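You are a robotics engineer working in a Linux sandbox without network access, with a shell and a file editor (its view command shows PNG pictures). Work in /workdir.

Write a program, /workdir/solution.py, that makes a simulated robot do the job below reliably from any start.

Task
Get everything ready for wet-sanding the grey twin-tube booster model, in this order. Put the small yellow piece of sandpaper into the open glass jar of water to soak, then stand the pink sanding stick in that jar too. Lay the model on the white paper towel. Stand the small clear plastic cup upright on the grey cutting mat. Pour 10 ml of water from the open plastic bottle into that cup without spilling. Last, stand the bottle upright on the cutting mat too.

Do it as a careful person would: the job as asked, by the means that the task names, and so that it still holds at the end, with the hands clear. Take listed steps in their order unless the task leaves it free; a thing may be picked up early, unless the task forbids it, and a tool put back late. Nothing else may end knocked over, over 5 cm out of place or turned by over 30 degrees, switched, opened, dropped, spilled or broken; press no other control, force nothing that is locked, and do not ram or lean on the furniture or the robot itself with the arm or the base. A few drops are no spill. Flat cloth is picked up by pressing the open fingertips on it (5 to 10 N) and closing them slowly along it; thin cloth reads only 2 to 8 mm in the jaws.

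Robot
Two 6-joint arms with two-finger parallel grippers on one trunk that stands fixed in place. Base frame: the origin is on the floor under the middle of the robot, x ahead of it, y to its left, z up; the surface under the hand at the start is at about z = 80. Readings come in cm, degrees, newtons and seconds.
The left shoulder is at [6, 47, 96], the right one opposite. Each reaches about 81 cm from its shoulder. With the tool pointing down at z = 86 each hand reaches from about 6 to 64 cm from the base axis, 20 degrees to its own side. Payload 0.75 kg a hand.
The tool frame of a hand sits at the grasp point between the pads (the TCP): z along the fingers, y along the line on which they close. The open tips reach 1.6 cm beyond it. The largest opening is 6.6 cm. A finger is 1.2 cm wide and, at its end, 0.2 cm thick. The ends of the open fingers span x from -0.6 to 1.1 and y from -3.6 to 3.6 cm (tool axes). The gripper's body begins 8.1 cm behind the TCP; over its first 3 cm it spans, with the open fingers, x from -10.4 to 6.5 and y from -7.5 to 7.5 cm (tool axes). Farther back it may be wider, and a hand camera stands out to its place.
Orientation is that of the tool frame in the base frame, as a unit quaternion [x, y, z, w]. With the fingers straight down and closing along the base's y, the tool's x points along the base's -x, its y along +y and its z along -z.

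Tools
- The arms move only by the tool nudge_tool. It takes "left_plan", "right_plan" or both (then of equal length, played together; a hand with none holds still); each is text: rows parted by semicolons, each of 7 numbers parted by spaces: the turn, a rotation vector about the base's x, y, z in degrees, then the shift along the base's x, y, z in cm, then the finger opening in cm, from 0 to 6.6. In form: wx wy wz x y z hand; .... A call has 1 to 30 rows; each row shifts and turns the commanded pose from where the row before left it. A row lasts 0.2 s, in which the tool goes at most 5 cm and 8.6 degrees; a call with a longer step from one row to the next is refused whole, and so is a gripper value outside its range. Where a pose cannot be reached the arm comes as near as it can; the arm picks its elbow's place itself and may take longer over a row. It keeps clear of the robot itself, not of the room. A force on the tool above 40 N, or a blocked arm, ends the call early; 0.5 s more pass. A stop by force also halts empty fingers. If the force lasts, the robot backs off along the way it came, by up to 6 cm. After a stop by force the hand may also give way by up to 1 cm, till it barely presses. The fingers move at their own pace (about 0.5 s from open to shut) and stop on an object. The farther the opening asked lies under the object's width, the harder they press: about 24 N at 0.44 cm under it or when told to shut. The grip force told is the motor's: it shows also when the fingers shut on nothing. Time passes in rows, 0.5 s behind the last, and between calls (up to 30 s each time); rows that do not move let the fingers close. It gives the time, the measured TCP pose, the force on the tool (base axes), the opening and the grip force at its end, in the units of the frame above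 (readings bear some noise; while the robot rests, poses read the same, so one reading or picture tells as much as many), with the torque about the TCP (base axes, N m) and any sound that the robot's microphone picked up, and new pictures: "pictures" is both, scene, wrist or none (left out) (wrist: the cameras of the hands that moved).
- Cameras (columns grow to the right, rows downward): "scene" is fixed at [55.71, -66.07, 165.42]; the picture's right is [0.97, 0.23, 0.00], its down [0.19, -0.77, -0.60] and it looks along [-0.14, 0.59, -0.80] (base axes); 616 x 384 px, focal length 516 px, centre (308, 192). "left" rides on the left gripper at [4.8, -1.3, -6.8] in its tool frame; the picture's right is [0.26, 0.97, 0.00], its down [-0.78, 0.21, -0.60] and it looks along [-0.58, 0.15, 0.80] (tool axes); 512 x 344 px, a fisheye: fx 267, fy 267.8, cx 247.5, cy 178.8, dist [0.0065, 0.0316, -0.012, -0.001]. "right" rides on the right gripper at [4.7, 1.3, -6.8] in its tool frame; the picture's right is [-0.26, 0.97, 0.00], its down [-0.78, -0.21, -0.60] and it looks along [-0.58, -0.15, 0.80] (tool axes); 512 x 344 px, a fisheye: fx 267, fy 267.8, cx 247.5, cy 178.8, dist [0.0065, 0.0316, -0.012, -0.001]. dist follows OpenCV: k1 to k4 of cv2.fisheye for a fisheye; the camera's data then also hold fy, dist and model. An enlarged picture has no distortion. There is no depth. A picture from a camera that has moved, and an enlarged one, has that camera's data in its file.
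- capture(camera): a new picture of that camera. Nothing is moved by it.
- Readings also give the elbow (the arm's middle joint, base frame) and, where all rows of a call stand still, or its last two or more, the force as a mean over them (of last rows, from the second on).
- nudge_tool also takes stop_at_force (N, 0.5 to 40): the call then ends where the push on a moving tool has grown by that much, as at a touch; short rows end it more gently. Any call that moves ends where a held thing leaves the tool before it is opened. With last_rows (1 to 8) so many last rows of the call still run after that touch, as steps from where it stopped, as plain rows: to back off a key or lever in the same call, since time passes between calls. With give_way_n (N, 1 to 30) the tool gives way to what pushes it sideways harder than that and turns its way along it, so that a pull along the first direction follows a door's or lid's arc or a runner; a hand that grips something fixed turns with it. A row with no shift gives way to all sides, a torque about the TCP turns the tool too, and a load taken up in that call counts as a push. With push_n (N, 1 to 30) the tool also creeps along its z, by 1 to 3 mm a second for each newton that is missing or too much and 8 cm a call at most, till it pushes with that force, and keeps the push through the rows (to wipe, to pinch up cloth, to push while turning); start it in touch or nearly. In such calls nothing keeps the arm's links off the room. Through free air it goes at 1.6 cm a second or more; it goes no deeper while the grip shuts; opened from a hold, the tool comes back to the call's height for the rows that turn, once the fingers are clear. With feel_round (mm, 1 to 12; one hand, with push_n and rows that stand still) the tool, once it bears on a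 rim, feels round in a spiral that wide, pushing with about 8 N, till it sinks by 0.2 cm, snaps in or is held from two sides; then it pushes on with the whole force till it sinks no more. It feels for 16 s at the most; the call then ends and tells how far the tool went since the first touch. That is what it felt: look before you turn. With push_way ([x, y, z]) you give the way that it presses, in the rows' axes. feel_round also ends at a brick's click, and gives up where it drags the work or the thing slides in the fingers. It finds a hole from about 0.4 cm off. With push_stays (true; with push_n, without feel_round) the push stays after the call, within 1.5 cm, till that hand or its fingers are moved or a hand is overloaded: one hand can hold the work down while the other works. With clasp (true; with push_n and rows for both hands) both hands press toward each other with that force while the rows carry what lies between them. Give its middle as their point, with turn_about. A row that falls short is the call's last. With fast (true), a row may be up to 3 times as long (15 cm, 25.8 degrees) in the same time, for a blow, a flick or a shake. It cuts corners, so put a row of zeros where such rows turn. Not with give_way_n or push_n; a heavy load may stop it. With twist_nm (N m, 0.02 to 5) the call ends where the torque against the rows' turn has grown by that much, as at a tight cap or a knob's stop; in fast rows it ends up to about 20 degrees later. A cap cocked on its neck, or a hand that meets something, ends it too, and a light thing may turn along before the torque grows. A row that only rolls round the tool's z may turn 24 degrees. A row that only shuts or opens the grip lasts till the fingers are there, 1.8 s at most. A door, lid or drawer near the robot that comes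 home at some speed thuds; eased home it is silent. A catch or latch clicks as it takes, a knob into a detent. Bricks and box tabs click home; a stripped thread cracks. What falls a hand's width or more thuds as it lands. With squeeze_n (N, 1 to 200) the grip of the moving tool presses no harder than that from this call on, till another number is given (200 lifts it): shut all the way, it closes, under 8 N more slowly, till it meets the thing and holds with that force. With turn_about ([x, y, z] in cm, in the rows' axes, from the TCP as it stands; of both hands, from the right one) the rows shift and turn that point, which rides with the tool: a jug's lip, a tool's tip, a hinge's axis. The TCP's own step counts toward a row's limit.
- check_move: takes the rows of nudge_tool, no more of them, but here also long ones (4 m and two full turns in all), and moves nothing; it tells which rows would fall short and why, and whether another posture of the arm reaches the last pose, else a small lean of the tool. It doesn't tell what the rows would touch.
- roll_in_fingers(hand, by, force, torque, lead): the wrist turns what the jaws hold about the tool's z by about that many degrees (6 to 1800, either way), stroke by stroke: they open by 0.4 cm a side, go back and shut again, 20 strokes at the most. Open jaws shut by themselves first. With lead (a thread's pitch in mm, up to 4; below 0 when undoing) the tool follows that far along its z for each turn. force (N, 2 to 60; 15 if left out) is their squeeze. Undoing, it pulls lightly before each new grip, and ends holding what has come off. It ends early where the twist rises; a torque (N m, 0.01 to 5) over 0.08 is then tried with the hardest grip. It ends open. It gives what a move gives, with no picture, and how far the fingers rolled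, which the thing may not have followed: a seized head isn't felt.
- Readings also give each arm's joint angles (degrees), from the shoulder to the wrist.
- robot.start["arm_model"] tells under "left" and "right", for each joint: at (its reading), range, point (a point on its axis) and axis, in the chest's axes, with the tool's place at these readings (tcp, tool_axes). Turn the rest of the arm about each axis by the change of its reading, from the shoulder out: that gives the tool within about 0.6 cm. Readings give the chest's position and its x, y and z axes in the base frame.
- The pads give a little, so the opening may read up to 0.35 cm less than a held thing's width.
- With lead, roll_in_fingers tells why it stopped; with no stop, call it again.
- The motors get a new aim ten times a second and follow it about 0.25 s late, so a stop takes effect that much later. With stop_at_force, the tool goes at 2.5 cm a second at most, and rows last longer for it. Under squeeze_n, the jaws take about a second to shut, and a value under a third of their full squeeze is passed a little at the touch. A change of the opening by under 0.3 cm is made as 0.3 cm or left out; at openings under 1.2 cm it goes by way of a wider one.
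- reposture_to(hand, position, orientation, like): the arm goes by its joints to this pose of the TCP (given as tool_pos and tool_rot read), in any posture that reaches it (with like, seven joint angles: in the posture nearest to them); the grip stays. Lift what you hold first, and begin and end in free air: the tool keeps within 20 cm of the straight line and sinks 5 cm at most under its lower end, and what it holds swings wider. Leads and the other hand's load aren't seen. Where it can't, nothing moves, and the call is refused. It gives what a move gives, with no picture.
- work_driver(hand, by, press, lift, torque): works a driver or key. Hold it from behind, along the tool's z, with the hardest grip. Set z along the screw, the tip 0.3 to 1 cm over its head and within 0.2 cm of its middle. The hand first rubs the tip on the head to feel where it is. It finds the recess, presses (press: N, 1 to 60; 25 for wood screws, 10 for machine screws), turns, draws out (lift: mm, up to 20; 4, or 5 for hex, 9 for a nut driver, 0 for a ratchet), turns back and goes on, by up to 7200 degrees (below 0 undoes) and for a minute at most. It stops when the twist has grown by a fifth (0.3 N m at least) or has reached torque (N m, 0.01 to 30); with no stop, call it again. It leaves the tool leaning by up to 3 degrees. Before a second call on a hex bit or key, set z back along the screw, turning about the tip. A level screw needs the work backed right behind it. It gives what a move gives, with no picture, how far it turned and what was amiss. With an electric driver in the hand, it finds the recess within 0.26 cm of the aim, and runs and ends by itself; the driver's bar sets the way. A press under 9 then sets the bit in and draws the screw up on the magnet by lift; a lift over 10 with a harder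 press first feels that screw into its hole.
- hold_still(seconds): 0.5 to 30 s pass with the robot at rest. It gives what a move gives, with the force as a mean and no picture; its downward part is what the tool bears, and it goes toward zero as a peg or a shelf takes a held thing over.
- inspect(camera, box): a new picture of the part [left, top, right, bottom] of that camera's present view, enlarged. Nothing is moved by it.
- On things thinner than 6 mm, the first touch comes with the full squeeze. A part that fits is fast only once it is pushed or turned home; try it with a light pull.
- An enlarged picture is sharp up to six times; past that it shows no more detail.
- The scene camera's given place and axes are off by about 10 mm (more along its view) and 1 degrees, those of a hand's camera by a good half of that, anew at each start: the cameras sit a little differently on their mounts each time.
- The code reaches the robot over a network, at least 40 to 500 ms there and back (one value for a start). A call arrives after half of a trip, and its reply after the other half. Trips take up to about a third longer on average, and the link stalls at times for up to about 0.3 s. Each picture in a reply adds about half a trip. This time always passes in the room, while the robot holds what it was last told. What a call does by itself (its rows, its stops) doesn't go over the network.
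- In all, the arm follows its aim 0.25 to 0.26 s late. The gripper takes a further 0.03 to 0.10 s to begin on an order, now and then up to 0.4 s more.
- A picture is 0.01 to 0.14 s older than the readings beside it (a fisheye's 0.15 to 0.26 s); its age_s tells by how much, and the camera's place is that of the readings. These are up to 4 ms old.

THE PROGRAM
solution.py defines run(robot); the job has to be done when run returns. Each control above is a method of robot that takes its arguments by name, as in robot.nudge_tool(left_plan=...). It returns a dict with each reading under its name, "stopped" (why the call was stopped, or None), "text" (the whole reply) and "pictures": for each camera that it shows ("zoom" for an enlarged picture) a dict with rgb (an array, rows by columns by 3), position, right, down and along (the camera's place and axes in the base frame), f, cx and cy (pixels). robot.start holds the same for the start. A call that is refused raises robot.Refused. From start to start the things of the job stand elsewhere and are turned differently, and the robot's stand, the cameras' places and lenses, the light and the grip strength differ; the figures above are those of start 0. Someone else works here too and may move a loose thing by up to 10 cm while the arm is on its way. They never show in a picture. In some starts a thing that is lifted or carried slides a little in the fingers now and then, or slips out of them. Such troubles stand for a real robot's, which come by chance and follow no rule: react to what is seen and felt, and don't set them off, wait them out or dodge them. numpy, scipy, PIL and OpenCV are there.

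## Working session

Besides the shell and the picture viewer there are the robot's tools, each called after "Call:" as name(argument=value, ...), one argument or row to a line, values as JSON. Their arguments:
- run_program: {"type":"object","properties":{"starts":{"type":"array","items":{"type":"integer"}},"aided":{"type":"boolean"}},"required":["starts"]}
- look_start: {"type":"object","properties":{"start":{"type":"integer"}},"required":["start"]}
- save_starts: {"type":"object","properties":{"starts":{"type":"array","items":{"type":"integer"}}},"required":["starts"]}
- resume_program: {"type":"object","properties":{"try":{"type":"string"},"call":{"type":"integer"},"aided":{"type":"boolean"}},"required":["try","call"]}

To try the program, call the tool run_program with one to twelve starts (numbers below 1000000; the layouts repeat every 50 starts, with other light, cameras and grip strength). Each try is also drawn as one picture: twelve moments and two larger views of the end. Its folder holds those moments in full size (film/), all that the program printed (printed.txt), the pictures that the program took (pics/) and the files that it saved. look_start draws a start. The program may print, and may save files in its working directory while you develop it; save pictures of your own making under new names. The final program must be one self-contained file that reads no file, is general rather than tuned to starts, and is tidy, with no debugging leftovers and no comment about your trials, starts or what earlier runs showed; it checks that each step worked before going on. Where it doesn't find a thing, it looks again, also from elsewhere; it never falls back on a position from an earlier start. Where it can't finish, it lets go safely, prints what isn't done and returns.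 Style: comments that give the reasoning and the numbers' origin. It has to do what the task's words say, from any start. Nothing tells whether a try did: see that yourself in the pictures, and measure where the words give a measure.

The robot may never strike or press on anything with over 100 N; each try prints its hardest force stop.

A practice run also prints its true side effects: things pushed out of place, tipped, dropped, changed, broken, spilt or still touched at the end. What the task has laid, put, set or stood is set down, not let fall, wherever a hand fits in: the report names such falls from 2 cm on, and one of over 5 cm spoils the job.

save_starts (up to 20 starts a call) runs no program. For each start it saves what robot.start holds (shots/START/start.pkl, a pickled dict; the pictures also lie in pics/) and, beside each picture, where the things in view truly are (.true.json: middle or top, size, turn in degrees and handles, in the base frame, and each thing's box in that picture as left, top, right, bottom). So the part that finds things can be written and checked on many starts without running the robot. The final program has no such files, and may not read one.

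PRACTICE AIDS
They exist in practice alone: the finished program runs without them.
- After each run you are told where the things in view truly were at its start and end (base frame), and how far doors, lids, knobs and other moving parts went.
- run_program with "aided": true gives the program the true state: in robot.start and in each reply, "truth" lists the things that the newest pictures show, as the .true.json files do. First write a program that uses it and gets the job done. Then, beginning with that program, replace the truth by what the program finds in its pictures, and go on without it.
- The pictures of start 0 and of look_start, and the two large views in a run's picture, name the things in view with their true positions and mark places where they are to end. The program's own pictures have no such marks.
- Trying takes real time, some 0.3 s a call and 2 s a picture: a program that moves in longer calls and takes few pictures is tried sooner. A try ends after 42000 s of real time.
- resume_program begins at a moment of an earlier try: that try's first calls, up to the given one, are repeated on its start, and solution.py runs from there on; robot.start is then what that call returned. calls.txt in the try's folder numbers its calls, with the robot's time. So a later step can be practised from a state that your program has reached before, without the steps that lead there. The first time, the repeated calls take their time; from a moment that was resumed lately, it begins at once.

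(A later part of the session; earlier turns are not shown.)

```bash
cd /workdir; cat src/a_head.py | sed -n 1,143p; cat src/e_things.py; cat src/d_sight.py
```

```text
"""Get the bench ready for wet-sanding the booster model.

Units are cm, degrees and seconds, in the robot's base frame.
"""
import itertools
from dataclasses import dataclass, replace
from functools import partial

import cv2
import numpy as np
from scipy.ndimage import map_coordinates
from scipy.optimize import least_squares
from scipy.spatial import cKDTree
from scipy.spatial.transform import Rotation


def note(tag, **data):
    pass


TRIES = 4  # how often anything is tried before it is given up


class Trouble(Exception):
    """A step did not work out; the message says what was seen or felt."""


# ---------------------------------------------------------------- geometry

X, Y, UP = np.eye(3)
DOWNWARD = np.diag([-1.0, 1.0, -1.0])  # tool axes with the fingers straight down
TABLE = 80.0                           # given height of the bench
MAT_TOP = TABLE + 0.2


def turn(vector):
    """Rotation matrix (or stack of them) from a rotation vector in degrees."""
    return Rotation.from_rotvec(np.asarray(vector, float), degrees=True).as_matrix()


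def turn_vector(matrix):
    return Rotation.from_matrix(matrix).as_rotvec(degrees=True)


def spin(axis, angle):
    """Rotation about coordinate axis 0, 1 or 2; the angle may be an array."""
    a = np.radians(angle)
    i, j = (axis + 1) % 3, (axis + 2) % 3
    matrix = np.zeros(np.shape(a) + (3, 3))
    matrix[..., axis, axis] = 1
    matrix[..., i, i] = matrix[..., j, j] = np.cos(a)
    matrix[..., j, i] = np.sin(a)
    matrix[..., i, j] = -np.sin(a)
    return matrix


def heading(angle):
    """Level unit vector with that azimuth."""
    return spin(2, angle)[..., 0]


def azimuth(vector):
    return np.degrees(np.arctan2(vector[..., 1], vector[..., 0]))


def wrap(angle, period=360):
    return (angle + period / 2) % period - period / 2


def norm(vector):
    return np.linalg.norm(vector, axis=-1)


def unit(vector):
    return vector / (norm(vector)[..., None] + 1e-12)


def at_height(point, z):
    return np.array([point[0], point[1], z], float)


def leaning(toward, lean, roll=0.0):
    """Tool axes with the fingers leaning from the vertical toward an azimuth."""
    return spin(2, toward) @ spin(1, -np.asarray(lean, float)) @ DOWNWARD @ spin(2, roll)


def circle(radius, z, count=48):
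    return heading(np.arange(count) * 360 / count) * radius + UP * z


def combinations(*choices):
    """One array per choice, together running through all their combinations."""
    return np.array(list(itertools.product(*choices)), float).T


@dataclass
class Pose:
    """A frame, or a stack of frames: origin p and axes R (as columns)."""
    p: np.ndarray
    R: np.ndarray

    def __matmul__(self, other):
        return Pose(self.p + (self.R @ other.p[..., None])[..., 0], self.R @ other.R)

    def __getitem__(self, index):
        return Pose(self.p[index], self.R[index])

    def inverse(self):
        back = np.swapaxes(self.R, -1, -2)
        return Pose(-(back @ self.p[..., None])[..., 0], back)

    def place(self, points):
        """Points given in this frame, in the base frame."""
        return points @ np.swapaxes(self.R, -1, -2) + self.p[..., None, :]

    def shifted(self, shift):
        return Pose(self.p + shift, self.R)

    def backed(self, distance):
        """Drawn back along the fingers."""
        return Pose(self.p - self.R[..., 2] * distance, self.R)

    def toward(self, goal, step=1.0, angle_step=3.0):
        """Poses along the straight line to the goal, both ends included."""
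        angle = turn_vector(goal.R @ self.R.T)
        count = int(max(norm(goal.p - self.p) / step, norm(angle) / angle_step)) + 2
        share = np.linspace(0, 1, count)[:, None]
        return Pose(self.p + share * (goal.p - self.p), turn(share * angle) @ self.R)


def small_pose(six):
    """Pose from a rotation vector and a shift."""
    return Pose(np.array(six[3:6], float), turn(six[:3]))


def flat_pose(x, y, z, yaw=0.0):
    x, y, z, yaw = np.broadcast_arrays(x, y, z, yaw)
    return Pose(np.stack([x, y, z], -1).astype(float), spin(2, yaw))


# ---------------------------------------------------------------- pictures

@dataclass
# ---------------------------------------------------------------- the things

@dataclass
class Thing:
    """A box, or a round thing with that profile (heights, radii). Its frame is at the middle of its foot."""
    name: str
    size: tuple
    profile: tuple = None
    outline: list = None
    sure: float = 0.45  # the evidence for its outline from which on it counts as seen
    pose: Pose = None

    def at(self, pose):
        return replace(self, pose=pose)

    @property
    def height(self):
        return self.size[2]

    @property
    def middle(self):
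        return self.pose.p + self.pose.R[:, 2] * self.height / 2

    def sight(self, view):
        """The direction in which a camera sees its outline."""
        return unit(self.pose.place(self.outline[0].points).mean(0) - view.pose.p)

    @property
    def turning(self):
        """The turn that moves its outline by about a centimetre; 0 if it is round."""
        return 0 if self.profile else np.degrees(2.4 / self.size[0])

    def distance(self, points):
        half = np.array(self.size) / 2
        local = np.abs((points - self.middle) @ self.pose.R)
        beyond = (np.stack([norm(local[..., :2]), local[..., 2]], -1) - half[1:]) if self.profile else local - half
        return norm(np.maximum(beyond, 0)) + np.minimum(beyond.max(-1), 0)

    @property
    def points(self):
        """Points all over it, in the frame that its pose is given in."""
        length, width, height = self.size
        if self.profile:
            heights = np.linspace(0, height, int(height / 2) + 2)
            local = np.vstack([np.zeros(3)] + [circle(np.interp(z, *self.profile), z, 10) for z in heights])
        else:
            local = box_points([(-length / 2, length / 2), (-width / 2, width / 2), (0, height)])
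        return self.pose.place(local)

    def strayed(self, other):
        """How far its farthest point lies from where the other sighting has it."""
        return norm(self.points - other.points).max()


# All sizes were measured on the things themselves. The colour changes that count as clear are about a third
# of those that they show against the bench.
JAR_FLOOR = 0.45    # thickness
JAR_WATER = 3.9
TUBE_RADIUS = 1.5
TUBE_OFFSET = 2.22  # from the model's middle line to either tube's axis
TUBE_HEIGHT = 1.6   # of the axes; one end rests on its wider skirt
RING = np.array([0, 0, 15.2])  # middle of the blue ring that the cap left on the bottle's neck
LIP = np.array([1.3, 0, 16.3])  # where water leaves a bottle that is tilted toward its x
LABEL_TOP = 9.8
CUP_INSIDE = ((0, 3.8), (1.44, 2.15))  # heights and inner radii


def cup_outline(level):
    """Of the water in the cup the far edge shows best. The wall shows as a dark line, inside the rim at the sides
    and under it in front. Against the mat the rim itself is a light line.
    """
    front = np.arange(-120, 121, 10)
    return water_outline(np.interp(level, *CUP_INSIDE), level, angles=range(80, 281, 10)) + [
        ring_edge(2.12, np.interp(np.abs(front), (25, 80), (3.15, 3.77)), -LIGHT / 0.12, "line", (1.6, 0.5), 0.2,
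                  angles=front),
        ring_edge(2.32, 3.8, LIGHT / 0.12, "line", (0, 2.2), 0.12)]


PAPER = Thing("sandpaper", (4.8, 3.3, 0.5), None, box_outline(4.8, 3.3, 0.15, YELLOW / 0.35), 0.55)
FOLDED_PAPER = Thing(PAPER.name, (4.8, 2.4, 1.0), None, box_outline(4.8, 1.9, 0.4, YELLOW / 0.35), 0.4)
STICK = Thing("sanding stick", (14.0, 1.9, 0.8), None, box_outline(14.0, 1.9, 0.4, PINK / 0.1, thickness=0.8), 0.5)
# The towel is always a tenth lighter than the bench and a hundredth greener; most other edges are far stronger.
TOWEL = Thing("paper towel", (28.0, 15.5, 0.3), None, box_outline(28.0, 15.5, 0.1, LIGHT / 0.09, "faint")
              + box_outline(28.0, 15.5, 0.1, -PINK / 0.02, "faint"), 0.45)
# Seen somewhat from the side, as it always is, a tube looks a little wider than it is. The gap is in shadow.
# On the towel the tubes hardly differ in lightness from their own shadow, but they are bluer.
MODEL = Thing("model", (22.2, 7.5, 3.3), None, [
    side_edges(9.5, TUBE_OFFSET + 1.04 * TUBE_RADIUS, TUBE_HEIGHT, 10, LIGHT / 0.12, "any", (0.4, 1)),
    side_edges(9.5, TUBE_OFFSET + 1.04 * TUBE_RADIUS, TUBE_HEIGHT, 10, -YELLOW / 0.02, weight=(1, 0.3)),
    side_edges(9.5, TUBE_OFFSET - 1.04 * TUBE_RADIUS, TUBE_HEIGHT, 10, -LIGHT / 0.25, weight=(0.7, 1.5)),
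    side_edges(9.5, TUBE_OFFSET - 1.04 * TUBE_RADIUS, TUBE_HEIGHT, 10, YELLOW / 0.02, weight=(0.7, 0.3)),
    end_edges(TUBE_OFFSET, 11.1, TUBE_HEIGHT + 1.4, 2, LIGHT / 0.2, "any", (0.3, 0.6)),
    end_edges(TUBE_OFFSET, 11.1, TUBE_HEIGHT + 1.4, 2, -YELLOW / 0.02, weight=(0.4, 0.1))], 0.48)
JAR = Thing("jar", (6.0, 6.0, 7.4), ((0, 6.1, 6.6, 7.4), (3.0, 3.0, 2.75, 2.75)),
            water_outline(2.8, JAR_WATER) + [ring_edge(2.62, 7.35, TINT / 0.015, "line", 0.6, 0.3)], 0.5)
CUP = Thing("cup", (4.6, 4.6, 3.8), ((0, 3.8), (1.6, 2.3)), cup_outline(1.27), 0.45)  # it has some water in it already
BOTTLE = Thing("bottle", (6.2, 6.2, 16.3), ((0, 10.5, 14.5, 16.3), (3.1, 3.1, 1.4, 1.4)),
               [ring_edge(1.5, RING[2], -YELLOW / 0.25, "line", width=0.4)], 0.5)
ARM_BASE = Thing("arm base", (20.0, 20.0, 20.0), ((0, 20), (10, 10)))
STAND = Thing("robot's stand", (60.0, 120.0, 3.4), pose=flat_pose(-10.7, 0, TABLE))  # it is higher than the bench


def paper_in_water(view, jar):
    """The points in the jar at which a picture from above shows sandpaper, and whether it has sunk.

    Dry it is about 1.0 yellower than the bench, under the blue-green water only 0.45. Its gritty side is 0.9
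    darker than the bench, the water 0.3.
    """
    grid = jar.pose.p + 1.5 * UP + plane_grid(2.6, 2.6, 0.2)
    yellow, light = channel(view, YELLOW, 1.5), channel(view, LIGHT, 1.5)
    yellow = view.sample(yellow - np.median(yellow), grid)
    dark = view.sample(np.percentile(light, 80) - light, grid) * (view.sample(view.grey, grid) > FINGER_GREY)
    paper = ((yellow > 0.27) | (dark > 0.75)) & (jar.distance(grid) < -0.4)
    return grid[paper], (paper & (yellow > 0.68)).sum() < 0.3 * paper.sum()


def cup_content(view, cup):
    """The cup's level and its millilitres, from the far half of the water's edge, and how clear that is (0 to 1)."""
    levels = np.arange(0.6, 3.5, 0.02)
    outward = heading(azimuth(cup.pose.p - view.pose.p) + np.arange(-70, 71, 4))
    edge = cup.pose.p + np.interp(levels, *CUP_INSIDE)[:, None, None] * outward + levels[:, None, None] * UP
    tint = channel(without_blue(view), TINT / 0.03, 0.05 * view.focal[0] / norm(cup.middle - view.pose.p))
    steps = view.sample(tint, edge - 0.09 * outward) - view.sample(tint, edge + 0.09 * outward)
    score = (np.nan_to_num(soften(steps)) * view.inside(view.pixel(edge), 12)).mean(1)
    # The score's top is flat and grainy, so its middle is taken.
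    weight = np.maximum(score - 0.7 * score.max(), 1e-9) * (np.abs(levels - levels[score.argmax()]) < 0.35)
    level = weight @ levels / weight.sum()
    bottom, top = np.interp([0, level], *CUP_INSIDE)
    return level, np.pi * level * (bottom ** 2 + bottom * top + top ** 2) / 3, score.max()


# ---------------------------------------------------------------- outlines in pictures

# Mixes of log red, green and blue. Their change across an edge depends neither on the light's colour nor
# on its strength.
LIGHT = np.array([1, 1, 1]) / 3
TINT = np.array([-1, 0.5, 0.5])  # water is blue-green, most of all at its edge
YELLOW = np.array([1, 0, -1])
PINK = np.array([1, -2, 1])


def channel(view, colour, sigma):
    return blur(np.log(view.rgb + 8) @ colour.astype(np.float32), max(sigma, 0.6))


def soften(change):
    return change / np.sqrt(1 + change * change)


def without_blue(view):
    """The picture with all that is deep blue blanked out, as the bottle's ring and cap would pass for water."""
    blue = channel(view, -YELLOW, 0)
    return replace(view, rgb=np.where((blue > np.nanmedian(blue) + 0.6)[..., None], np.nan, view.rgb))


@dataclass
class Edge:
    """Points on an outline, their outward normals, and the colour change that counts as clear there.

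    A "step" has more of the colour inside than outside, a "faint" one just that much more, a "line" of some
    width more than on both sides, and "any" is a step of either sign. Two weights are for the light bench and
    for the dark mat behind it. With a thickness, the face toward the camera is meant. An edge of a round thing
    is given as it looks from the thing's x.
    """
    points: np.ndarray
    normals: np.ndarray
    colour: np.ndarray
    style: str = "step"
    weight: tuple = 1.0
    width: float = 0.0
    thickness: float = 0.0
    round: bool = False

    def agreement(self, view, poses, gap):
        """From -1 to 1 for each pose: how well the picture shows this edge, sampled that far (cm) to either side."""
        local = view.pose.inverse() @ poses
        if self.round:
            local = local @ flat_pose(0, 0, 0, azimuth(local.inverse().p))
        sight = local[len(poses.p) // 2].inverse().p - self.points
        points = self.points + np.outer(np.sign(sight[:, 2]), UP) * self.thickness / 2
        across, along = self.normals, np.cross(self.normals, UP)
        if self.style in ("line", "any"):  # these look the same from the side as from above
            across = unit(np.cross(along, sight))
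        across, along = (gap + self.width / 2) * across, 2 * gap * along
        more = {"line": [0 * across], "any": [along - across, along + across]}
        stencil = [-across, across] + more.get(self.style, [])
        image = channel(view, self.colour, 0.6 * gap * view.focal[0] / np.median(norm(local.place(points[:1]))))
        answers = []
        for some in np.array_split(np.arange(len(poses.p)), 1 + len(poses.p) // 4000):
            pixels = np.clip(view.project(local[some].place(np.vstack(points + np.array(stencil)))), -9, 9999)
            values = cv2.remap(image, pixels.astype(np.float32), None, cv2.INTER_LINEAR, borderValue=np.nan)
            answers.append(np.nan_to_num(self.answer(*np.split(values, len(stencil), 1))).mean(1))
        return np.concatenate(answers)

    def answer(self, inner, outer, *more):
        step = inner - outer
        if self.style == "faint":
            return step * np.exp((1 - step * step) / 2)
        if self.style == "line":
            return (soften(more[0] - inner) + soften(more[0] - outer)) / 2
        if self.style == "any":  # a true edge changes across and not along; texture does both
            return soften(np.abs(step + more[0] - more[1]) / 2 - np.abs(inner + outer - more[0] - more[1]) / 2)
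        return soften(step)


def ring_edge(radius, z, *args, angles=range(0, 360, 12), **options):
    outward = heading(np.array(angles))
    return Edge(radius * outward + np.multiply.outer(z, UP), outward, *args, round=True, **options)


def side_edges(x, y, z, count, *args, **options):
    """The two edges at y and -y, each reaching from -x to x."""
    along, side = combinations(np.linspace(-x, x, count), (-1, 1))
    return Edge(np.c_[along, side * y, np.full(len(side), z)], np.outer(side, Y), *args, **options)


def end_edges(*args, **options):
    edge = side_edges(*args, **options)
    return replace(edge, points=edge.points[:, [1, 0, 2]], normals=edge.normals[:, [1, 0, 2]])


def box_outline(length, width, z, *args, **options):
    return [side_edges(0.45 * length, width / 2, z, 10, *args, **options),
            end_edges(0.3 * width, length / 2, z, 4, *args, weight=0.6, **options)]


def water_outline(radius, z, **options):
    return [ring_edge(radius, z, TINT / 0.03, **options), ring_edge(radius, z, -LIGHT / 0.08, weight=0.6, **options)]


def evidence(views, outline, poses, gap):
    """How well the views show the outline at each pose. One view gives about 0 by chance and 1 at best.

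    They add up as squares, so one clear view counts for more than several vague ones. Of the views from one
    place only the best counts.
    """
    scores, middles = {}, poses.place(outline[0].points.mean(0)[None])[:, 0]
    weights = np.array([np.broadcast_to(edge.weight, 2) for edge in outline])
    for view in views:
        best = scores.setdefault(tuple(view.pose.p.round(1)), np.zeros(len(middles)))
        shown = view.inside(view.pixel(middles), -40)
        if shown.any():
            parts = [edge.agreement(view, poses[shown], gap) for edge in outline]
            best[shown] = np.maximum(best[shown], ((weights / weights.sum(0)).T @ parts).max(0))
    return np.sqrt(sum((score ** 2 for score in scores.values()), np.zeros(len(middles))))


def fit_outline(views, outline, place, tried, steps, gaps, peaks=1):
    """The numbers for which place(*numbers) fits the outline best, and the evidence there.

    From the best few of the tried numbers it climbs on ever finer grids. The steps are the changes of each
    number that move the outline by about a centimetre.
    """
    tried, steps, found = np.atleast_2d(np.array(tried, float)), np.array(steps, float), []
    pattern = combinations(*[(-2, -1, 0, 1, 2) if step else (0,) for step in steps]).T
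    worth = evidence(views, outline, place(*tried.T), gaps[0])
    for _ in range(peaks):
        best = tried[worth.argmax()]
        worth[(np.abs(tried - best) <= 2 * steps).all(1)] = -1
        for gap in gaps:
            for _ in range(3):
                near = best + pattern * steps * 0.6 * gap
                scores = evidence(views, outline, place(*near.T), gap)
                k = (scores - 1e-4 * norm(pattern)).argmax()
                best = near[k]
                if np.abs(pattern[k]).max() < 2:
                    break
        found.append((best, scores[k]))
    return max(found, key=lambda item: item[1])
```

```bash
cd /workdir; cat src/g_plan.py; cat src/j_job.py
```

```text
# ---------------------------------------------------------------- planning

LOOK_BACK = 10.0  # from this far before a grasp the hand camera sees the thing clear of the fingers
LIP_ABOVE = 2.0   # over the cup's rim in pouring; the ring hangs 0.4 cm lower, and a dip takes off 0.9 more


def tips_at(point, axes):
    """Tool poses whose lowest fingertip corner (the tips span x from 0 to 0.8) is at the point."""
    corner = np.zeros(axes.shape[:-1]) + [0, 0, TIP]
    corner[..., 0] = np.clip(0.4 - 4 * axes[..., 2, 0], 0, 0.8)
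    return Pose(point - (axes @ corner[..., None])[..., 0], axes)


@dataclass
class Grasps:
    """Ways to take a thing: tool poses in its frame, each with a cost, and how the fingers are set."""
    poses: Pose
    cost: np.ndarray
    opening: float
    width: tuple      # what the fingers may read when they hold it
    squeeze: float


def lengthwise_grasps(offsets, height, least_lean):
    """Across a long thing, that far behind its middle, the fingers leaning toward the other end."""
    end, offset, lean, roll = combinations((0, 180), offsets, range(least_lean, 41, 5), (0, 180))
    poses = tips_at(-offset[:, None] * heading(end) + height * UP, leaning(end, lean, roll))
    return poses, (40 - lean) / 60 + (max(offsets) - offset) / 8


def paper_grasps():
    # Pinched across its curl it folds lengthwise. Taken by one end, at a lean, it can enter the jar
    # end first: flat, its 5.8 cm diagonal would not pass the 5 cm mouth.
    return Grasps(*lengthwise_grasps([1.4], 0.0, 5), 2.6, (0.06, 0.9), 24)


def stick_grasps():
    # Taken near one end at a lean, so that the hand is above the jar and not level when it stands upright.
    return Grasps(*lengthwise_grasps([2.8, 4.6], 0.12, 0), 3.6, (1.4, 2.15), 12)


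def model_grasps():
    # Both tubes are wider than the hand, so one finger goes into the 1.4 cm gap between them;
    # with the tips 0.8 cm below the tubes' axes it is 0.6 cm thick there.
    # If it lies far off, the hand takes it nearer one end or comes a little from the side.
    side, end, lean, roll, offset, aside = combinations((-1, 1), (0, 180), range(0, 51, 10), (0, 180), (0, 3), (0, 15))
    axes = spin(0, -side * aside) @ leaning(end, lean, roll)
    grip = np.outer(side, Y) * TUBE_OFFSET + UP * TUBE_HEIGHT - offset[:, None] * heading(end)
    return Grasps(Pose(grip - axes @ [0.4, 0, TIP - 0.8], axes), lean / 150 + offset / 5 + aside / 20,
                  3.85, (2.5, 3.4), 15)


def cup_grasps():
    # By the rim, so that it hangs level; it weighs 0.2 N with its water and is thin.
    toward, lean, roll = combinations(range(0, 360, 15), range(0, 61, 10), (0, 180))
    axes = leaning(toward, lean, roll)
    return Grasps(Pose(UP * (CUP.height - 0.3) - axes @ [0.35, 0, 0.1], axes), lean / 150, 6.4, (3.3, 4.9), 4)


def bottle_grasps():
    # From the side, low on the label and so near the water's weight, with the camera under the hand.
    toward, lean, height = combinations(range(0, 360, 10), (65, 72, 78, 84), (7.0, 8.2))
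    axes = leaning(toward, lean)
    return Grasps(Pose(np.outer(height, UP) - axes @ [0.35, 0, -0.3], axes), (90 - lean) / 150 + (height - 7) / 12,
                  WIDE_OPEN, (4.9, 6.45), 18)


def same_wrist(q, other):
    """Whether the hand can go from one posture to the other with only a turn about the vertical."""
    return (np.abs(q - other)[..., [3, 5]] < 150).all(-1)


def pouring(cup, toward, twist, tilt):
    """The bottle's pose when tilted toward an azimuth, its lip as low over the cup as its foot allows."""
    angle, tilted = np.radians(tilt), spin(2, toward) @ spin(1, tilt)
    foot = BOTTLE.height * np.cos(angle) + (BOTTLE.size[0] / 2 - LIP[0]) * np.sin(angle)
    height = np.maximum(foot + np.interp(tilt, (0, 20, 50, 70), (4.3, 2.5, 2.5, 1.7)), CUP.height + LIP_ABOVE)
    back = np.interp(tilt, (0, 40), (7.0, 0.7))  # the stream leaves the lip forward
    lip = cup.pose.p + np.multiply.outer(height, UP) - np.asarray(back)[..., None] * heading(toward)
    return Pose(lip - tilted @ LIP, tilted @ spin(2, twist))


class Planner:
    """Chooses grasps and goals. A hold is the tool's pose in the frame of the thing that it holds.

    Each goal comes with its worth: about 1 with room and reach to spare, below IMPOSSIBLE if there is none.
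    """

    def __init__(self, bench):
        self.bench, self.things = bench, bench.things
        self.paper_spots = np.zeros((0, 3))  # where the paper lies in the jar, from the jar's foot
        self.paper_sunk = True
        self.vacant = []                     # places on the bare bench from which things were taken

    def pick_comfort(self, arm, thing, grasps):
        return self.bench.comfort(arm, [((thing.pose @ grasps.poses).backed(back), grasps.opening, None,
                                         [thing.name, BENCH]) for back in (0, 3, 6, LOOK_BACK)])

    def choose(self, thing, grasps, goal):
        """Worth, arm and hold that are best both for picking up and for goal(arm, hold, posture) afterwards."""
        options = []
        for arm in self.bench.arms:
            comfort = self.pick_comfort(arm, thing, grasps)
            options += [(comfort[k] - grasps.cost[k], k, arm) for k in np.flatnonzero(comfort > 0)]
        best = (IMPOSSIBLE, None, None)
        for rank, (worth, k, arm) in enumerate(sorted(options, key=lambda option: -option[0])):
            if worth <= best[0] or (rank > 40 and best[1]):
                break
            hold = grasps.poses[k]
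            worth = min(worth, goal(arm, hold, arm.solve(thing.pose @ hold))[1] - grasps.cost[k])
            if worth > best[0]:
                best = (worth, arm, hold)
        return best

    def place_comfort(self, arm, kind, hold, goals, opening, wrist, handled=()):
        """Comfort of setting a thing down at goals, brought level from a posture, and of drawing the hand back."""
        poses, handled = goals @ hold, [kind.name, BENCH, *handled]
        load = kind.at(hold.inverse()).points
        return same_wrist(arm.solve(poses), wrist) * self.bench.comfort(arm, [
            (poses, opening, load, handled), (poses.shifted(4 * UP), opening, load, handled),
            (poses.backed(6), opening, None, handled)])

    def paper_goal(self, arm, hold, _):
        """The paper's pose when its free end hangs steeply into the jar, the fingers in the middle of the mouth."""
        toward, lean, roll = combinations(range(0, 360, 15), range(0, 31, 5), (0, 180))
        # This deep the fingers, once opened, keep 0.5 cm from the rim. If they strike it, water splashes out.
        poses = (Pose(self.things[JAR.name].pose.p + JAR.height * UP, leaning(toward, lean, roll))
                 @ flat_pose(-0.3, 0, np.interp(lean, (0, 30), (2.0, 1.0)) - TIP))
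        comfort = self.bench.comfort(arm, [(poses.shifted(up * UP), 2.5, None, [JAR.name, PAPER.name])
                                           for up in (0, 4, 9)])
        goals = poses @ hold.inverse()
        # The fingers leant toward the free end when they took it.
        slope = np.degrees(np.arcsin(-goals.R[:, 2, 0] * np.sign(hold.R[0, 2])))
        k, worth = best_option(comfort * (slope > 15), np.maximum(55 - slope, 0) / 40 + lean / 150)
        return goals[k], worth

    def stick_goal(self, arm, hold, _):
        """The stick's pose leaning in the jar, a little steeper than it comes to rest there (33 degrees)."""
        jar, lower = self.things[JAR.name], -np.sign(hold.p[0])
        toward, lean = combinations(range(0, 360, 10), (-24, 24))
        axes = spin(2, toward) @ spin(1, 90 + lean) @ spin(2, 90 - 90 * lower)
        aside = heading(toward) * np.sign(lean)[:, None]
        foot = jar.pose.p - 1.5 * aside + (JAR_FLOOR + 0.2) * UP
        goals = Pose(foot - axes @ [lower * STICK.size[0] / 2, 0, STICK.height / 2], axes)
        poses = goals @ hold
        comfort = self.bench.comfort(arm, [(stage, 3.6, None, [STICK.name]) for stage in (
            poses, poses.backed(6), poses.shifted(1.5 * aside + 11 * UP))])
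        # Its top should stay out of the way of the hands that come for the other things.
        # Its foot is better off beside the paper than on it, unless that has yet to be pushed under.
        top = jar.pose.p + 5.5 * aside
        crowding = sum(np.maximum(1 - norm((top - self.things[kind.name].pose.p)[:, :2]) / 18, 0)
                       for kind in (CUP, BOTTLE, MODEL))
        on_paper = (norm((self.paper_spots + 1.5 * aside[:, None])[..., :2]) < 1).sum(1) / 80
        on_paper = on_paper if self.paper_sunk else 1 - on_paper
        k, worth = best_option(comfort, crowding / 2 + on_paper / 2 + (1 + poses.R[:, 2, 2]) / 4)
        return goals[k], worth

    def model_goal(self, arm, hold, wrist):
        end, askew = combinations((0, 180), (-10, 0, 10))
        goals = self.things[TOWEL.name].pose @ flat_pose(0, 0, 0.1, end + askew)
        k, worth = best_option(self.place_comfort(arm, MODEL, hold, goals, 3.9, wrist, [TOWEL.name]),
                               np.abs(askew) / 50)
        return goals[k], worth

    def mat_spots(self):
        """Places for a vessel on the mat, and what each costs: well inside its edges is best."""
        inside = combinations(np.arange(3.3, 16, 1.6), np.arange(4.8, 24, 1.6)).T
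        corner = np.sign((self.bench.left.shoulder - self.bench.mat.p) @ self.bench.mat.R)[:2]
        spots = self.bench.mat.place(np.c_[(MAT_HALF - inside) * corner, np.zeros(len(inside))])
        return spots, 0.25 * (inside < (4, 6)).sum(1)

    def vessel_goal(self, kind, spots, costs, arm, hold, wrist):
        """The best of these spots, and the vessel's turn there."""
        spot, aside = combinations(range(len(spots)), range(-60, 61, 10))
        spots, costs = spots[spot.astype(int)], costs[spot.astype(int)]
        goals = Pose(spots, spin(2, azimuth(spots - arm.shoulder) + aside - azimuth(hold.R[:, 2])))
        k, worth = best_option(self.place_comfort(arm, kind, hold, goals, WIDE_OPEN, wrist), costs)
        return goals[k], worth

    def cup_goal(self):
        """The goal function for the cup. Both arms must reach it there, one to pour and one to watch."""
        spots, costs = self.mat_spots()
        strains = []
        for arm in self.bench.arms:
            # Beyond 66 cm from the shoulder the ways to tilt the bottle run out, beyond 74 cm the views from above.
            far, other_far = (norm((spots - one.shoulder)[:, :2]) for one in (arm, self.bench.other(arm)))
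            ways = (self.pick_comfort(arm, self.things[BOTTLE.name], bottle_grasps()) > 0.5).sum()
            strains.append((np.maximum(far - 66, 0) + np.maximum(other_far - 74, 0)) / 4 + far / 100
                           + 0.8 * max(1 - ways / 40, 0))
        costs = costs + np.min(strains, 0)
        best = np.argsort(costs)[:24]
        return partial(self.vessel_goal, CUP, spots[best], costs[best] - costs.min())

    def bottle_goal(self, arm, hold, wrist):
        spots, costs = self.mat_spots()
        gap = self.things[CUP.name].distance(spots)
        best = np.argsort(np.where(gap > 4.8, norm(spots - arm.shoulder) + gap, np.inf))[:12]
        return self.vessel_goal(BOTTLE, spots[best], costs[best], arm, hold, wrist)

    def relay_goal(self, thing, grasps, goal):
        """The goal function for a vessel that no hand can take to its goal at once: of the places that other
        things have left free, the best one to go on from.
        """
        costs = []
        for spot in self.vacant:
            self.things[thing.name] = thing.at(flat_pose(*spot))
            costs.append(1 - self.choose(self.things[thing.name], grasps, goal)[0])
        self.things[thing.name] = thing
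        return partial(self.vessel_goal, thing, np.array(self.vacant), np.array(costs))

    def pour_goal(self, arm, hold, wrist):
        """The way to tilt the bottle, and its twist about its own axis."""
        # Tilted mostly sideways the bottle lies on a finger and cannot swing between the pads,
        # and the hand's roll alone can dose the water.
        toward, aside = combinations(range(0, 360, 10), (-90, -75, -60, -45, 45, 60, 75, 90))
        twist, load, stages = aside - azimuth(hold.R[:, 2]), BOTTLE.at(hold.inverse()).points, []
        for tilt in (0, 20, 40, 60, 75, 85, 96):
            poses = pouring(self.things[CUP.name], toward, twist, tilt) @ hold
            stages += [(poses, WIDE_OPEN, None, [BOTTLE.name]),
                       (poses, WIDE_OPEN, load, [BOTTLE.name, CUP.name, BENCH])]
        comfort = self.bench.comfort(arm, stages) * same_wrist(arm.solve(stages[0][0]), wrist)
        # The other hand sees best into the cup if the bottle is tilted toward it.
        away = np.abs(wrap(toward - azimuth(self.bench.other(arm).shoulder - self.things[CUP.name].pose.p))) / 180
        k, worth = best_option(np.minimum(comfort, 1 - 0.65 * away), (90 - np.abs(aside)) / 150)
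        return (toward[k], twist[k]), worth

    def pour_and_stand(self, arm, hold, wrist):
        goal, worth = self.bottle_goal(arm, hold, wrist)
        if worth > IMPOSSIBLE:
            worth = min(worth + 0.3, self.pour_goal(arm, hold, wrist)[1])
        return goal, worth if worth > -0.15 else IMPOSSIBLE - 1  # keep a little spare, as the bottle may slide


# ---------------------------------------------------------------- the job

NEAR = 5.5  # from this far before a grasp the fingertips are still clear of even the bottle
LIFT = 4.0  # things are carried low, in case they slip


class Job:
    def __init__(self, robot):
        self.bench = Bench(robot)
        self.things = self.bench.things
        self.lookout, self.planner = Lookout(self.bench), Planner(self.bench)
        self.pour = Pour(self.lookout, self.planner)
        self.grasps = self.origin = None  # of the thing that was last picked up
        self.cup_spot = np.zeros(3)       # where the cup was stood, in reach of both arms

    def changed(self, planned):
        """Whether anything has turned out to be elsewhere than a plan took it to be."""
        return any(self.things[name].strayed(thing) > 1.5 for name, thing in planned.items())

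    # -- picking up

    def approach(self, arm, kind, hold, trusting):
        """Bring the hand near its grasp in stages, looking again at each. False if a new plan is needed."""
        planned = dict(self.things)
        for back, height in ((LOOK_BACK, HIGH - 3), (LOOK_BACK, 0), (NEAR, 0)):
            pose = self.bench.raised(arm, (self.things[kind.name].pose @ hold).backed(back), height)
            if back == NEAR:
                arm.line(pose, 0.6)
            else:
                self.bench.travel(arm, pose, height)
            arm.rest()
            seen = self.lookout.glance(self.things[kind.name].middle, kind, arm)
            lost = not (seen or trusting or height)
            if lost or self.changed(planned):
                arm.line(arm.pose.backed(LOOK_BACK - back), 0.6)
                if lost:
                    self.lookout.find(kind)
                return False
        return True

    def close_on(self, arm, thing, hold):
        pose = thing.pose @ hold
        arm.line(pose.backed(2.5), 0.4)
        arm.settle(pose.backed(2.5))
        arm.line(pose, 0.3, free=False)
        note("at", name=thing.name, miss=arm.pose.p - pose.p, thing=thing)
        if norm(arm.pose.p - pose.p) > 0.9:
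            arm.line(pose.backed(NEAR), 0.4, free=False)
            raise Trouble(f"the fingers were held up on their way round the {thing.name}")
        if thing.name != PAPER.name:
            arm.grip(0, 6, squeeze_n=self.grasps.squeeze)
            return
        # Flat stuff comes up if the fingertips press on it while they close slowly.
        for opening in (2.6, 2.3, 2.0, 1.6, 1.2, 0):
            try:
                arm.grip(opening, 2, push_n=5, push_way=[0, 0, -1])
            except Trouble:
                pass  # as the paper folds the grip slackens, which the robot takes for a loss; the width will tell

    def holds(self, arm):
        return self.grasps.width[0] < arm.width < self.grasps.width[1]

    def take(self, kind, grasps, goal, relay=True):
        """Pick a thing up so that it can be brought to goal(arm, hold, posture); the arm is returned."""
        trusting = False
        for _ in range(2 * TRIES):
            thing = self.things[kind.name]
            _, arm, hold = self.planner.choose(thing, grasps, goal)
            if arm is None and relay and kind.profile:
                aside, relay = self.planner.relay_goal(thing, grasps, goal), False
                self.set_down(self.take(kind, grasps, aside, False), aside)
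                continue
            if arm is None:
                raise Trouble(f"no hand can get at the {kind.name}")
            self.bench.park(self.bench.other(arm))
            arm.opening = grasps.opening
            if self.approach(arm, kind, hold, trusting):
                break
            trusting = self.things[kind.name].strayed(thing) < 1.5
        else:
            raise Trouble(f"the {kind.name} does not stay where it is seen")
        self.grasps, self.origin = grasps, self.things[kind.name]
        self.close_on(arm, self.origin, hold)
        if kind is PAPER:  # it slides along with the pressing fingertips, and its sides hang below them
            arm.held = FOLDED_PAPER.at(hold.inverse() @ flat_pose(0, 0, -0.45))
        else:
            arm.held = self.origin.at(arm.pose.inverse() @ self.origin.pose)
        del self.things[kind.name]
        note("width", name=kind.name, width=arm.width, side=arm.side)
        if self.holds(arm):
            arm.line((self.origin.pose @ hold).shifted(LIFT * UP), 0.4, free=kind is not PAPER)
            if kind is PAPER:
                arm.reposture(arm.q)  # the pressing has shifted the commanded pose by an unknown amount
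        self.check_hold(arm)
        return arm

    def check_hold(self, arm):
        arm.rest()
        note("width", name=arm.held.name, width=arm.width, side=arm.side)
        if not self.holds(arm):
            raise Trouble(f"the {arm.held.name} is not in the fingers, which read {arm.width:.2f} cm")
        note("held", name=arm.held.name, thing=arm.load, tool=arm.pose)
        if arm.held.name in (STICK.name, BOTTLE.name):
            self.lookout.gauge(arm)

    # -- putting down

    def carry(self, arm, goal, before, target=None):
        """Bring the held thing to before(its pose at the goal), till a look there changes nothing.

        Its pose at the goal is returned. That goes with the target, if there is one.
        """
        trusting = target is not JAR  # the hand often hides the towel, and a miss there does no harm
        for _ in range(TRIES):
            planned, held = dict(self.things), arm.held
            pose, worth = goal(arm, arm.hold, arm.q)
            if worth < IMPOSSIBLE:
                raise Trouble(f"the {held.name} cannot be brought to its place as it is held")
            self.bench.travel(arm, before(pose) @ arm.hold, lowest=0, upright=target is not JAR, pace=0.7)
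            self.check_hold(arm)
            seen = self.lookout.glance(self.things[target.name].middle if target else pose.p, target, arm)
            if not (seen or trusting):
                # Get out of the way, and let the other cameras look.
                self.bench.travel(arm, self.origin.pose.shifted(LIFT * UP) @ arm.hold, lowest=0, pace=0.7)
                self.lookout.find(target)
                self.bench.park(self.bench.other(arm))
                trusting = not self.changed(planned)
            elif not self.changed(planned) and arm.held.strayed(held) < 1.5:
                return self.things[target.name].pose @ planned[target.name].pose.inverse() @ pose if target else pose
        raise Trouble(f"the place for the {arm.held.name} keeps changing")

    def let_go(self, arm, opening):
        thing, arm.held = arm.load, None
        arm.grip(opening, 4)
        self.things[thing.name] = thing
        arm.line(arm.pose.backed(7), 0.5, free=False)

    def set_down(self, arm, goal, target=None):
        pose = self.carry(arm, goal, lambda pose: pose.shifted(LIFT * UP), target)
        arm.line(pose.shifted(2 * UP) @ arm.hold, 0.4)
        arm.line(pose.shifted(-0.2 * UP) @ arm.hold, 0.2, free=False)
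        name = arm.held.name
        note("down", name=name, miss=arm.load.pose.p - pose.p)
        self.let_go(arm, self.grasps.opening)
        self.things[name] = self.things[name].at(pose)

    def put_in_jar(self, arm, goal, opening):
        def over_mouth(pose):
            """From here a straight line to the pose takes the lower end through the middle of the mouth."""
            length, _, height = arm.held.size
            end = pose.p + pose.R @ [-np.sign(pose.R[2, 0]) * length / 2, 0, height / 2]
            to_mouth = self.things[JAR.name].pose.p + JAR.height * UP - end
            return pose.shifted(to_mouth * (1 + 2.0 / to_mouth[2]))

        for _ in range(TRIES):
            pose = self.carry(arm, goal, over_mouth, JAR)
            arm.settle(over_mouth(pose) @ arm.hold, 0.15)
            note("over", name=arm.held.name, thing=arm.load, tool=arm.pose, jar=self.things[JAR.name], goal=pose)
            arm.line(pose @ arm.hold, 0.3, free=False)
            note("in", name=arm.held.name, miss=arm.pose.p - (pose @ arm.hold).p)
            if arm.pose.p[2] - (pose @ arm.hold).p[2] < 1.0:
                self.let_go(arm, opening)
                return
            arm.line(over_mouth(pose) @ arm.hold, 0.3, free=False)
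        raise Trouble(f"the {arm.held.name} is held up on its way into the jar")

    def put_back(self, arm):
        """Set the held thing down where it was taken from, or failing that right where it is."""
        try:
            self.set_down(arm, lambda *_: (self.origin.pose, 1))
        except Trouble:
            if arm.held:
                load = arm.load
                drop = load.points[:, 2].min() - self.lookout.floor(*load.pose.p[:2])
                arm.line(arm.pose.shifted(-drop * UP), 0.2, free=False)
                self.let_go(arm, self.grasps.opening)

    def recover(self):
        """Leave both hands empty and parked."""
        for arm in sorted(self.bench.arms, key=lambda arm: arm.held is not None):
            if arm.held:
                arm.rest()
                if self.holds(arm):
                    self.put_back(arm)
                else:
                    below = arm.load.pose.p
                    self.let_go(arm, self.grasps.opening)
                    self.things[self.origin.name] = self.origin.at(Pose(at_height(below, TABLE), self.origin.pose.R))
            self.bench.park(arm)

    # -- the steps, each followed by its check

    def soak_paper(self):
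        arm = self.take(PAPER, paper_grasps(), self.planner.paper_goal)
        self.planner.vacant.append(self.origin.pose.p)
        self.put_in_jar(arm, self.planner.paper_goal, 1.2)

    def paper_soaks(self):
        spots, sunk = self.lookout.paper_in_jar()
        if spots is None:
            return False
        if not sunk:
            print("the sandpaper is in the jar, but not all of it is under water")
        self.planner.paper_spots, self.planner.paper_sunk = spots, sunk
        del self.things[PAPER.name]
        return True

    def stand_stick(self):
        arm = self.take(STICK, stick_grasps(), self.planner.stick_goal)
        self.planner.vacant.append(self.origin.pose.p)
        self.put_in_jar(arm, self.planner.stick_goal, self.grasps.opening)

    def stick_stands(self):
        stick = self.lookout.stick_in_jar()
        if stick:
            self.things[STICK.name] = stick
        return stick is not None

    def lay_model(self):
        self.set_down(self.take(MODEL, model_grasps(), self.planner.model_goal), self.planner.model_goal, TOWEL)

    def model_lies(self):
        self.lookout.confirm(MODEL)
        self.lookout.glance(self.things[TOWEL.name].middle, TOWEL)
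        on_towel = self.things[TOWEL.name].pose.inverse().place(self.things[MODEL.name].points)
        return (np.abs(on_towel[:, :2]) < np.array(TOWEL.size[:2]) / 2 + 0.5).all()

    def stand_cup(self):
        goal = self.planner.cup_goal()
        arm = self.take(CUP, cup_grasps(), goal)
        self.planner.vacant.append(self.origin.pose.p)
        self.set_down(arm, goal)
        self.cup_spot = self.things[CUP.name].pose.p

    def on_mat(self, kind):
        self.lookout.confirm(kind)
        on_mat = self.bench.mat.inverse().place(self.things[kind.name].points)
        return (np.abs(on_mat[:, :2]) < MAT_HALF + 0.3).all()

    def pour_and_stand_bottle(self):
        pours = self.pour.lacking
        if pours and not (self.on_mat(CUP) and norm(self.things[CUP.name].pose.p - self.cup_spot) < 3):
            self.attempt(CUP, self.stand_cup, partial(self.on_mat, CUP))
        arm = self.take(BOTTLE, bottle_grasps(), self.planner.pour_and_stand if pours else self.planner.bottle_goal)
        if pours:
            self.fill_cup(arm)
        self.set_down(arm, self.planner.bottle_goal)

    def fill_cup(self, arm):
        for _ in range(TRIES):
            if arm.hold.p[2] > LABEL_TOP:
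                raise Trouble("the bottle has slid too far down in the fingers")
            planned, held = dict(self.things), arm.held
            self.pour.take_places(arm)
            self.check_hold(arm)
            if not self.lookout.glance(self.things[CUP.name].middle, CUP, self.pour.watcher):
                raise Trouble("the cup is not to be seen where it was")
            if not self.changed(planned) and arm.held.strayed(held) < 1.5:
                break
        else:
            raise Trouble("the place for pouring keeps changing")
        self.pour.run()
        self.bench.park(self.pour.watcher)

    def attempt(self, kind, step, done):
        """Do a step till its check holds, tidying up and looking for the thing anew after each mishap."""
        for _ in range(TRIES):
            try:
                step()
            except Trouble as trouble:
                print(f"trying again, as {trouble}")
                self.recover()
            if done():
                return
            self.lookout.find(kind)
        raise Trouble(f"{TRIES} tries with the {kind.name} failed")

    def steps(self):
        """For each step: the thing, how it is done, and its check."""
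        return [(PAPER, self.soak_paper, self.paper_soaks),
                (STICK, self.stand_stick, self.stick_stands),
                (MODEL, self.lay_model, self.model_lies),
                (CUP, self.stand_cup, partial(self.on_mat, CUP)),
                (BOTTLE, self.pour_and_stand_bottle, lambda: self.on_mat(BOTTLE) and not self.pour.lacking)]

    def work(self, left):
        """Do the steps that are left, striking each off. What stands loose is checked once more at the end."""
        for step in self.steps()[-len(left):]:
            self.attempt(*step)
            print("done:", left.pop(0))
        left.append("the last check")
        for kind, step, done in self.steps()[2:]:
            if not done():
                self.attempt(kind, step, done)
        left.clear()


def run(robot):
    left = ["sandpaper into the jar", "sanding stick into the jar", "model onto the towel", "cup onto the mat",
            "10 ml into the cup, bottle onto the mat"]
    job = None
    try:
        job = Job(robot)
        job.bench.calibrate()
        job.lookout.survey([BOTTLE, JAR, CUP, MODEL, STICK, PAPER, TOWEL])
        job.work(left)
    except (Trouble, robot.Refused) as trouble:
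        print(f"giving up, as {trouble}\nnot done: " + "; ".join(left))
    try:
        if job:
            job.recover()
    except (Trouble, robot.Refused) as trouble:
        print(f"the hands could not be cleared, as {trouble}")
```

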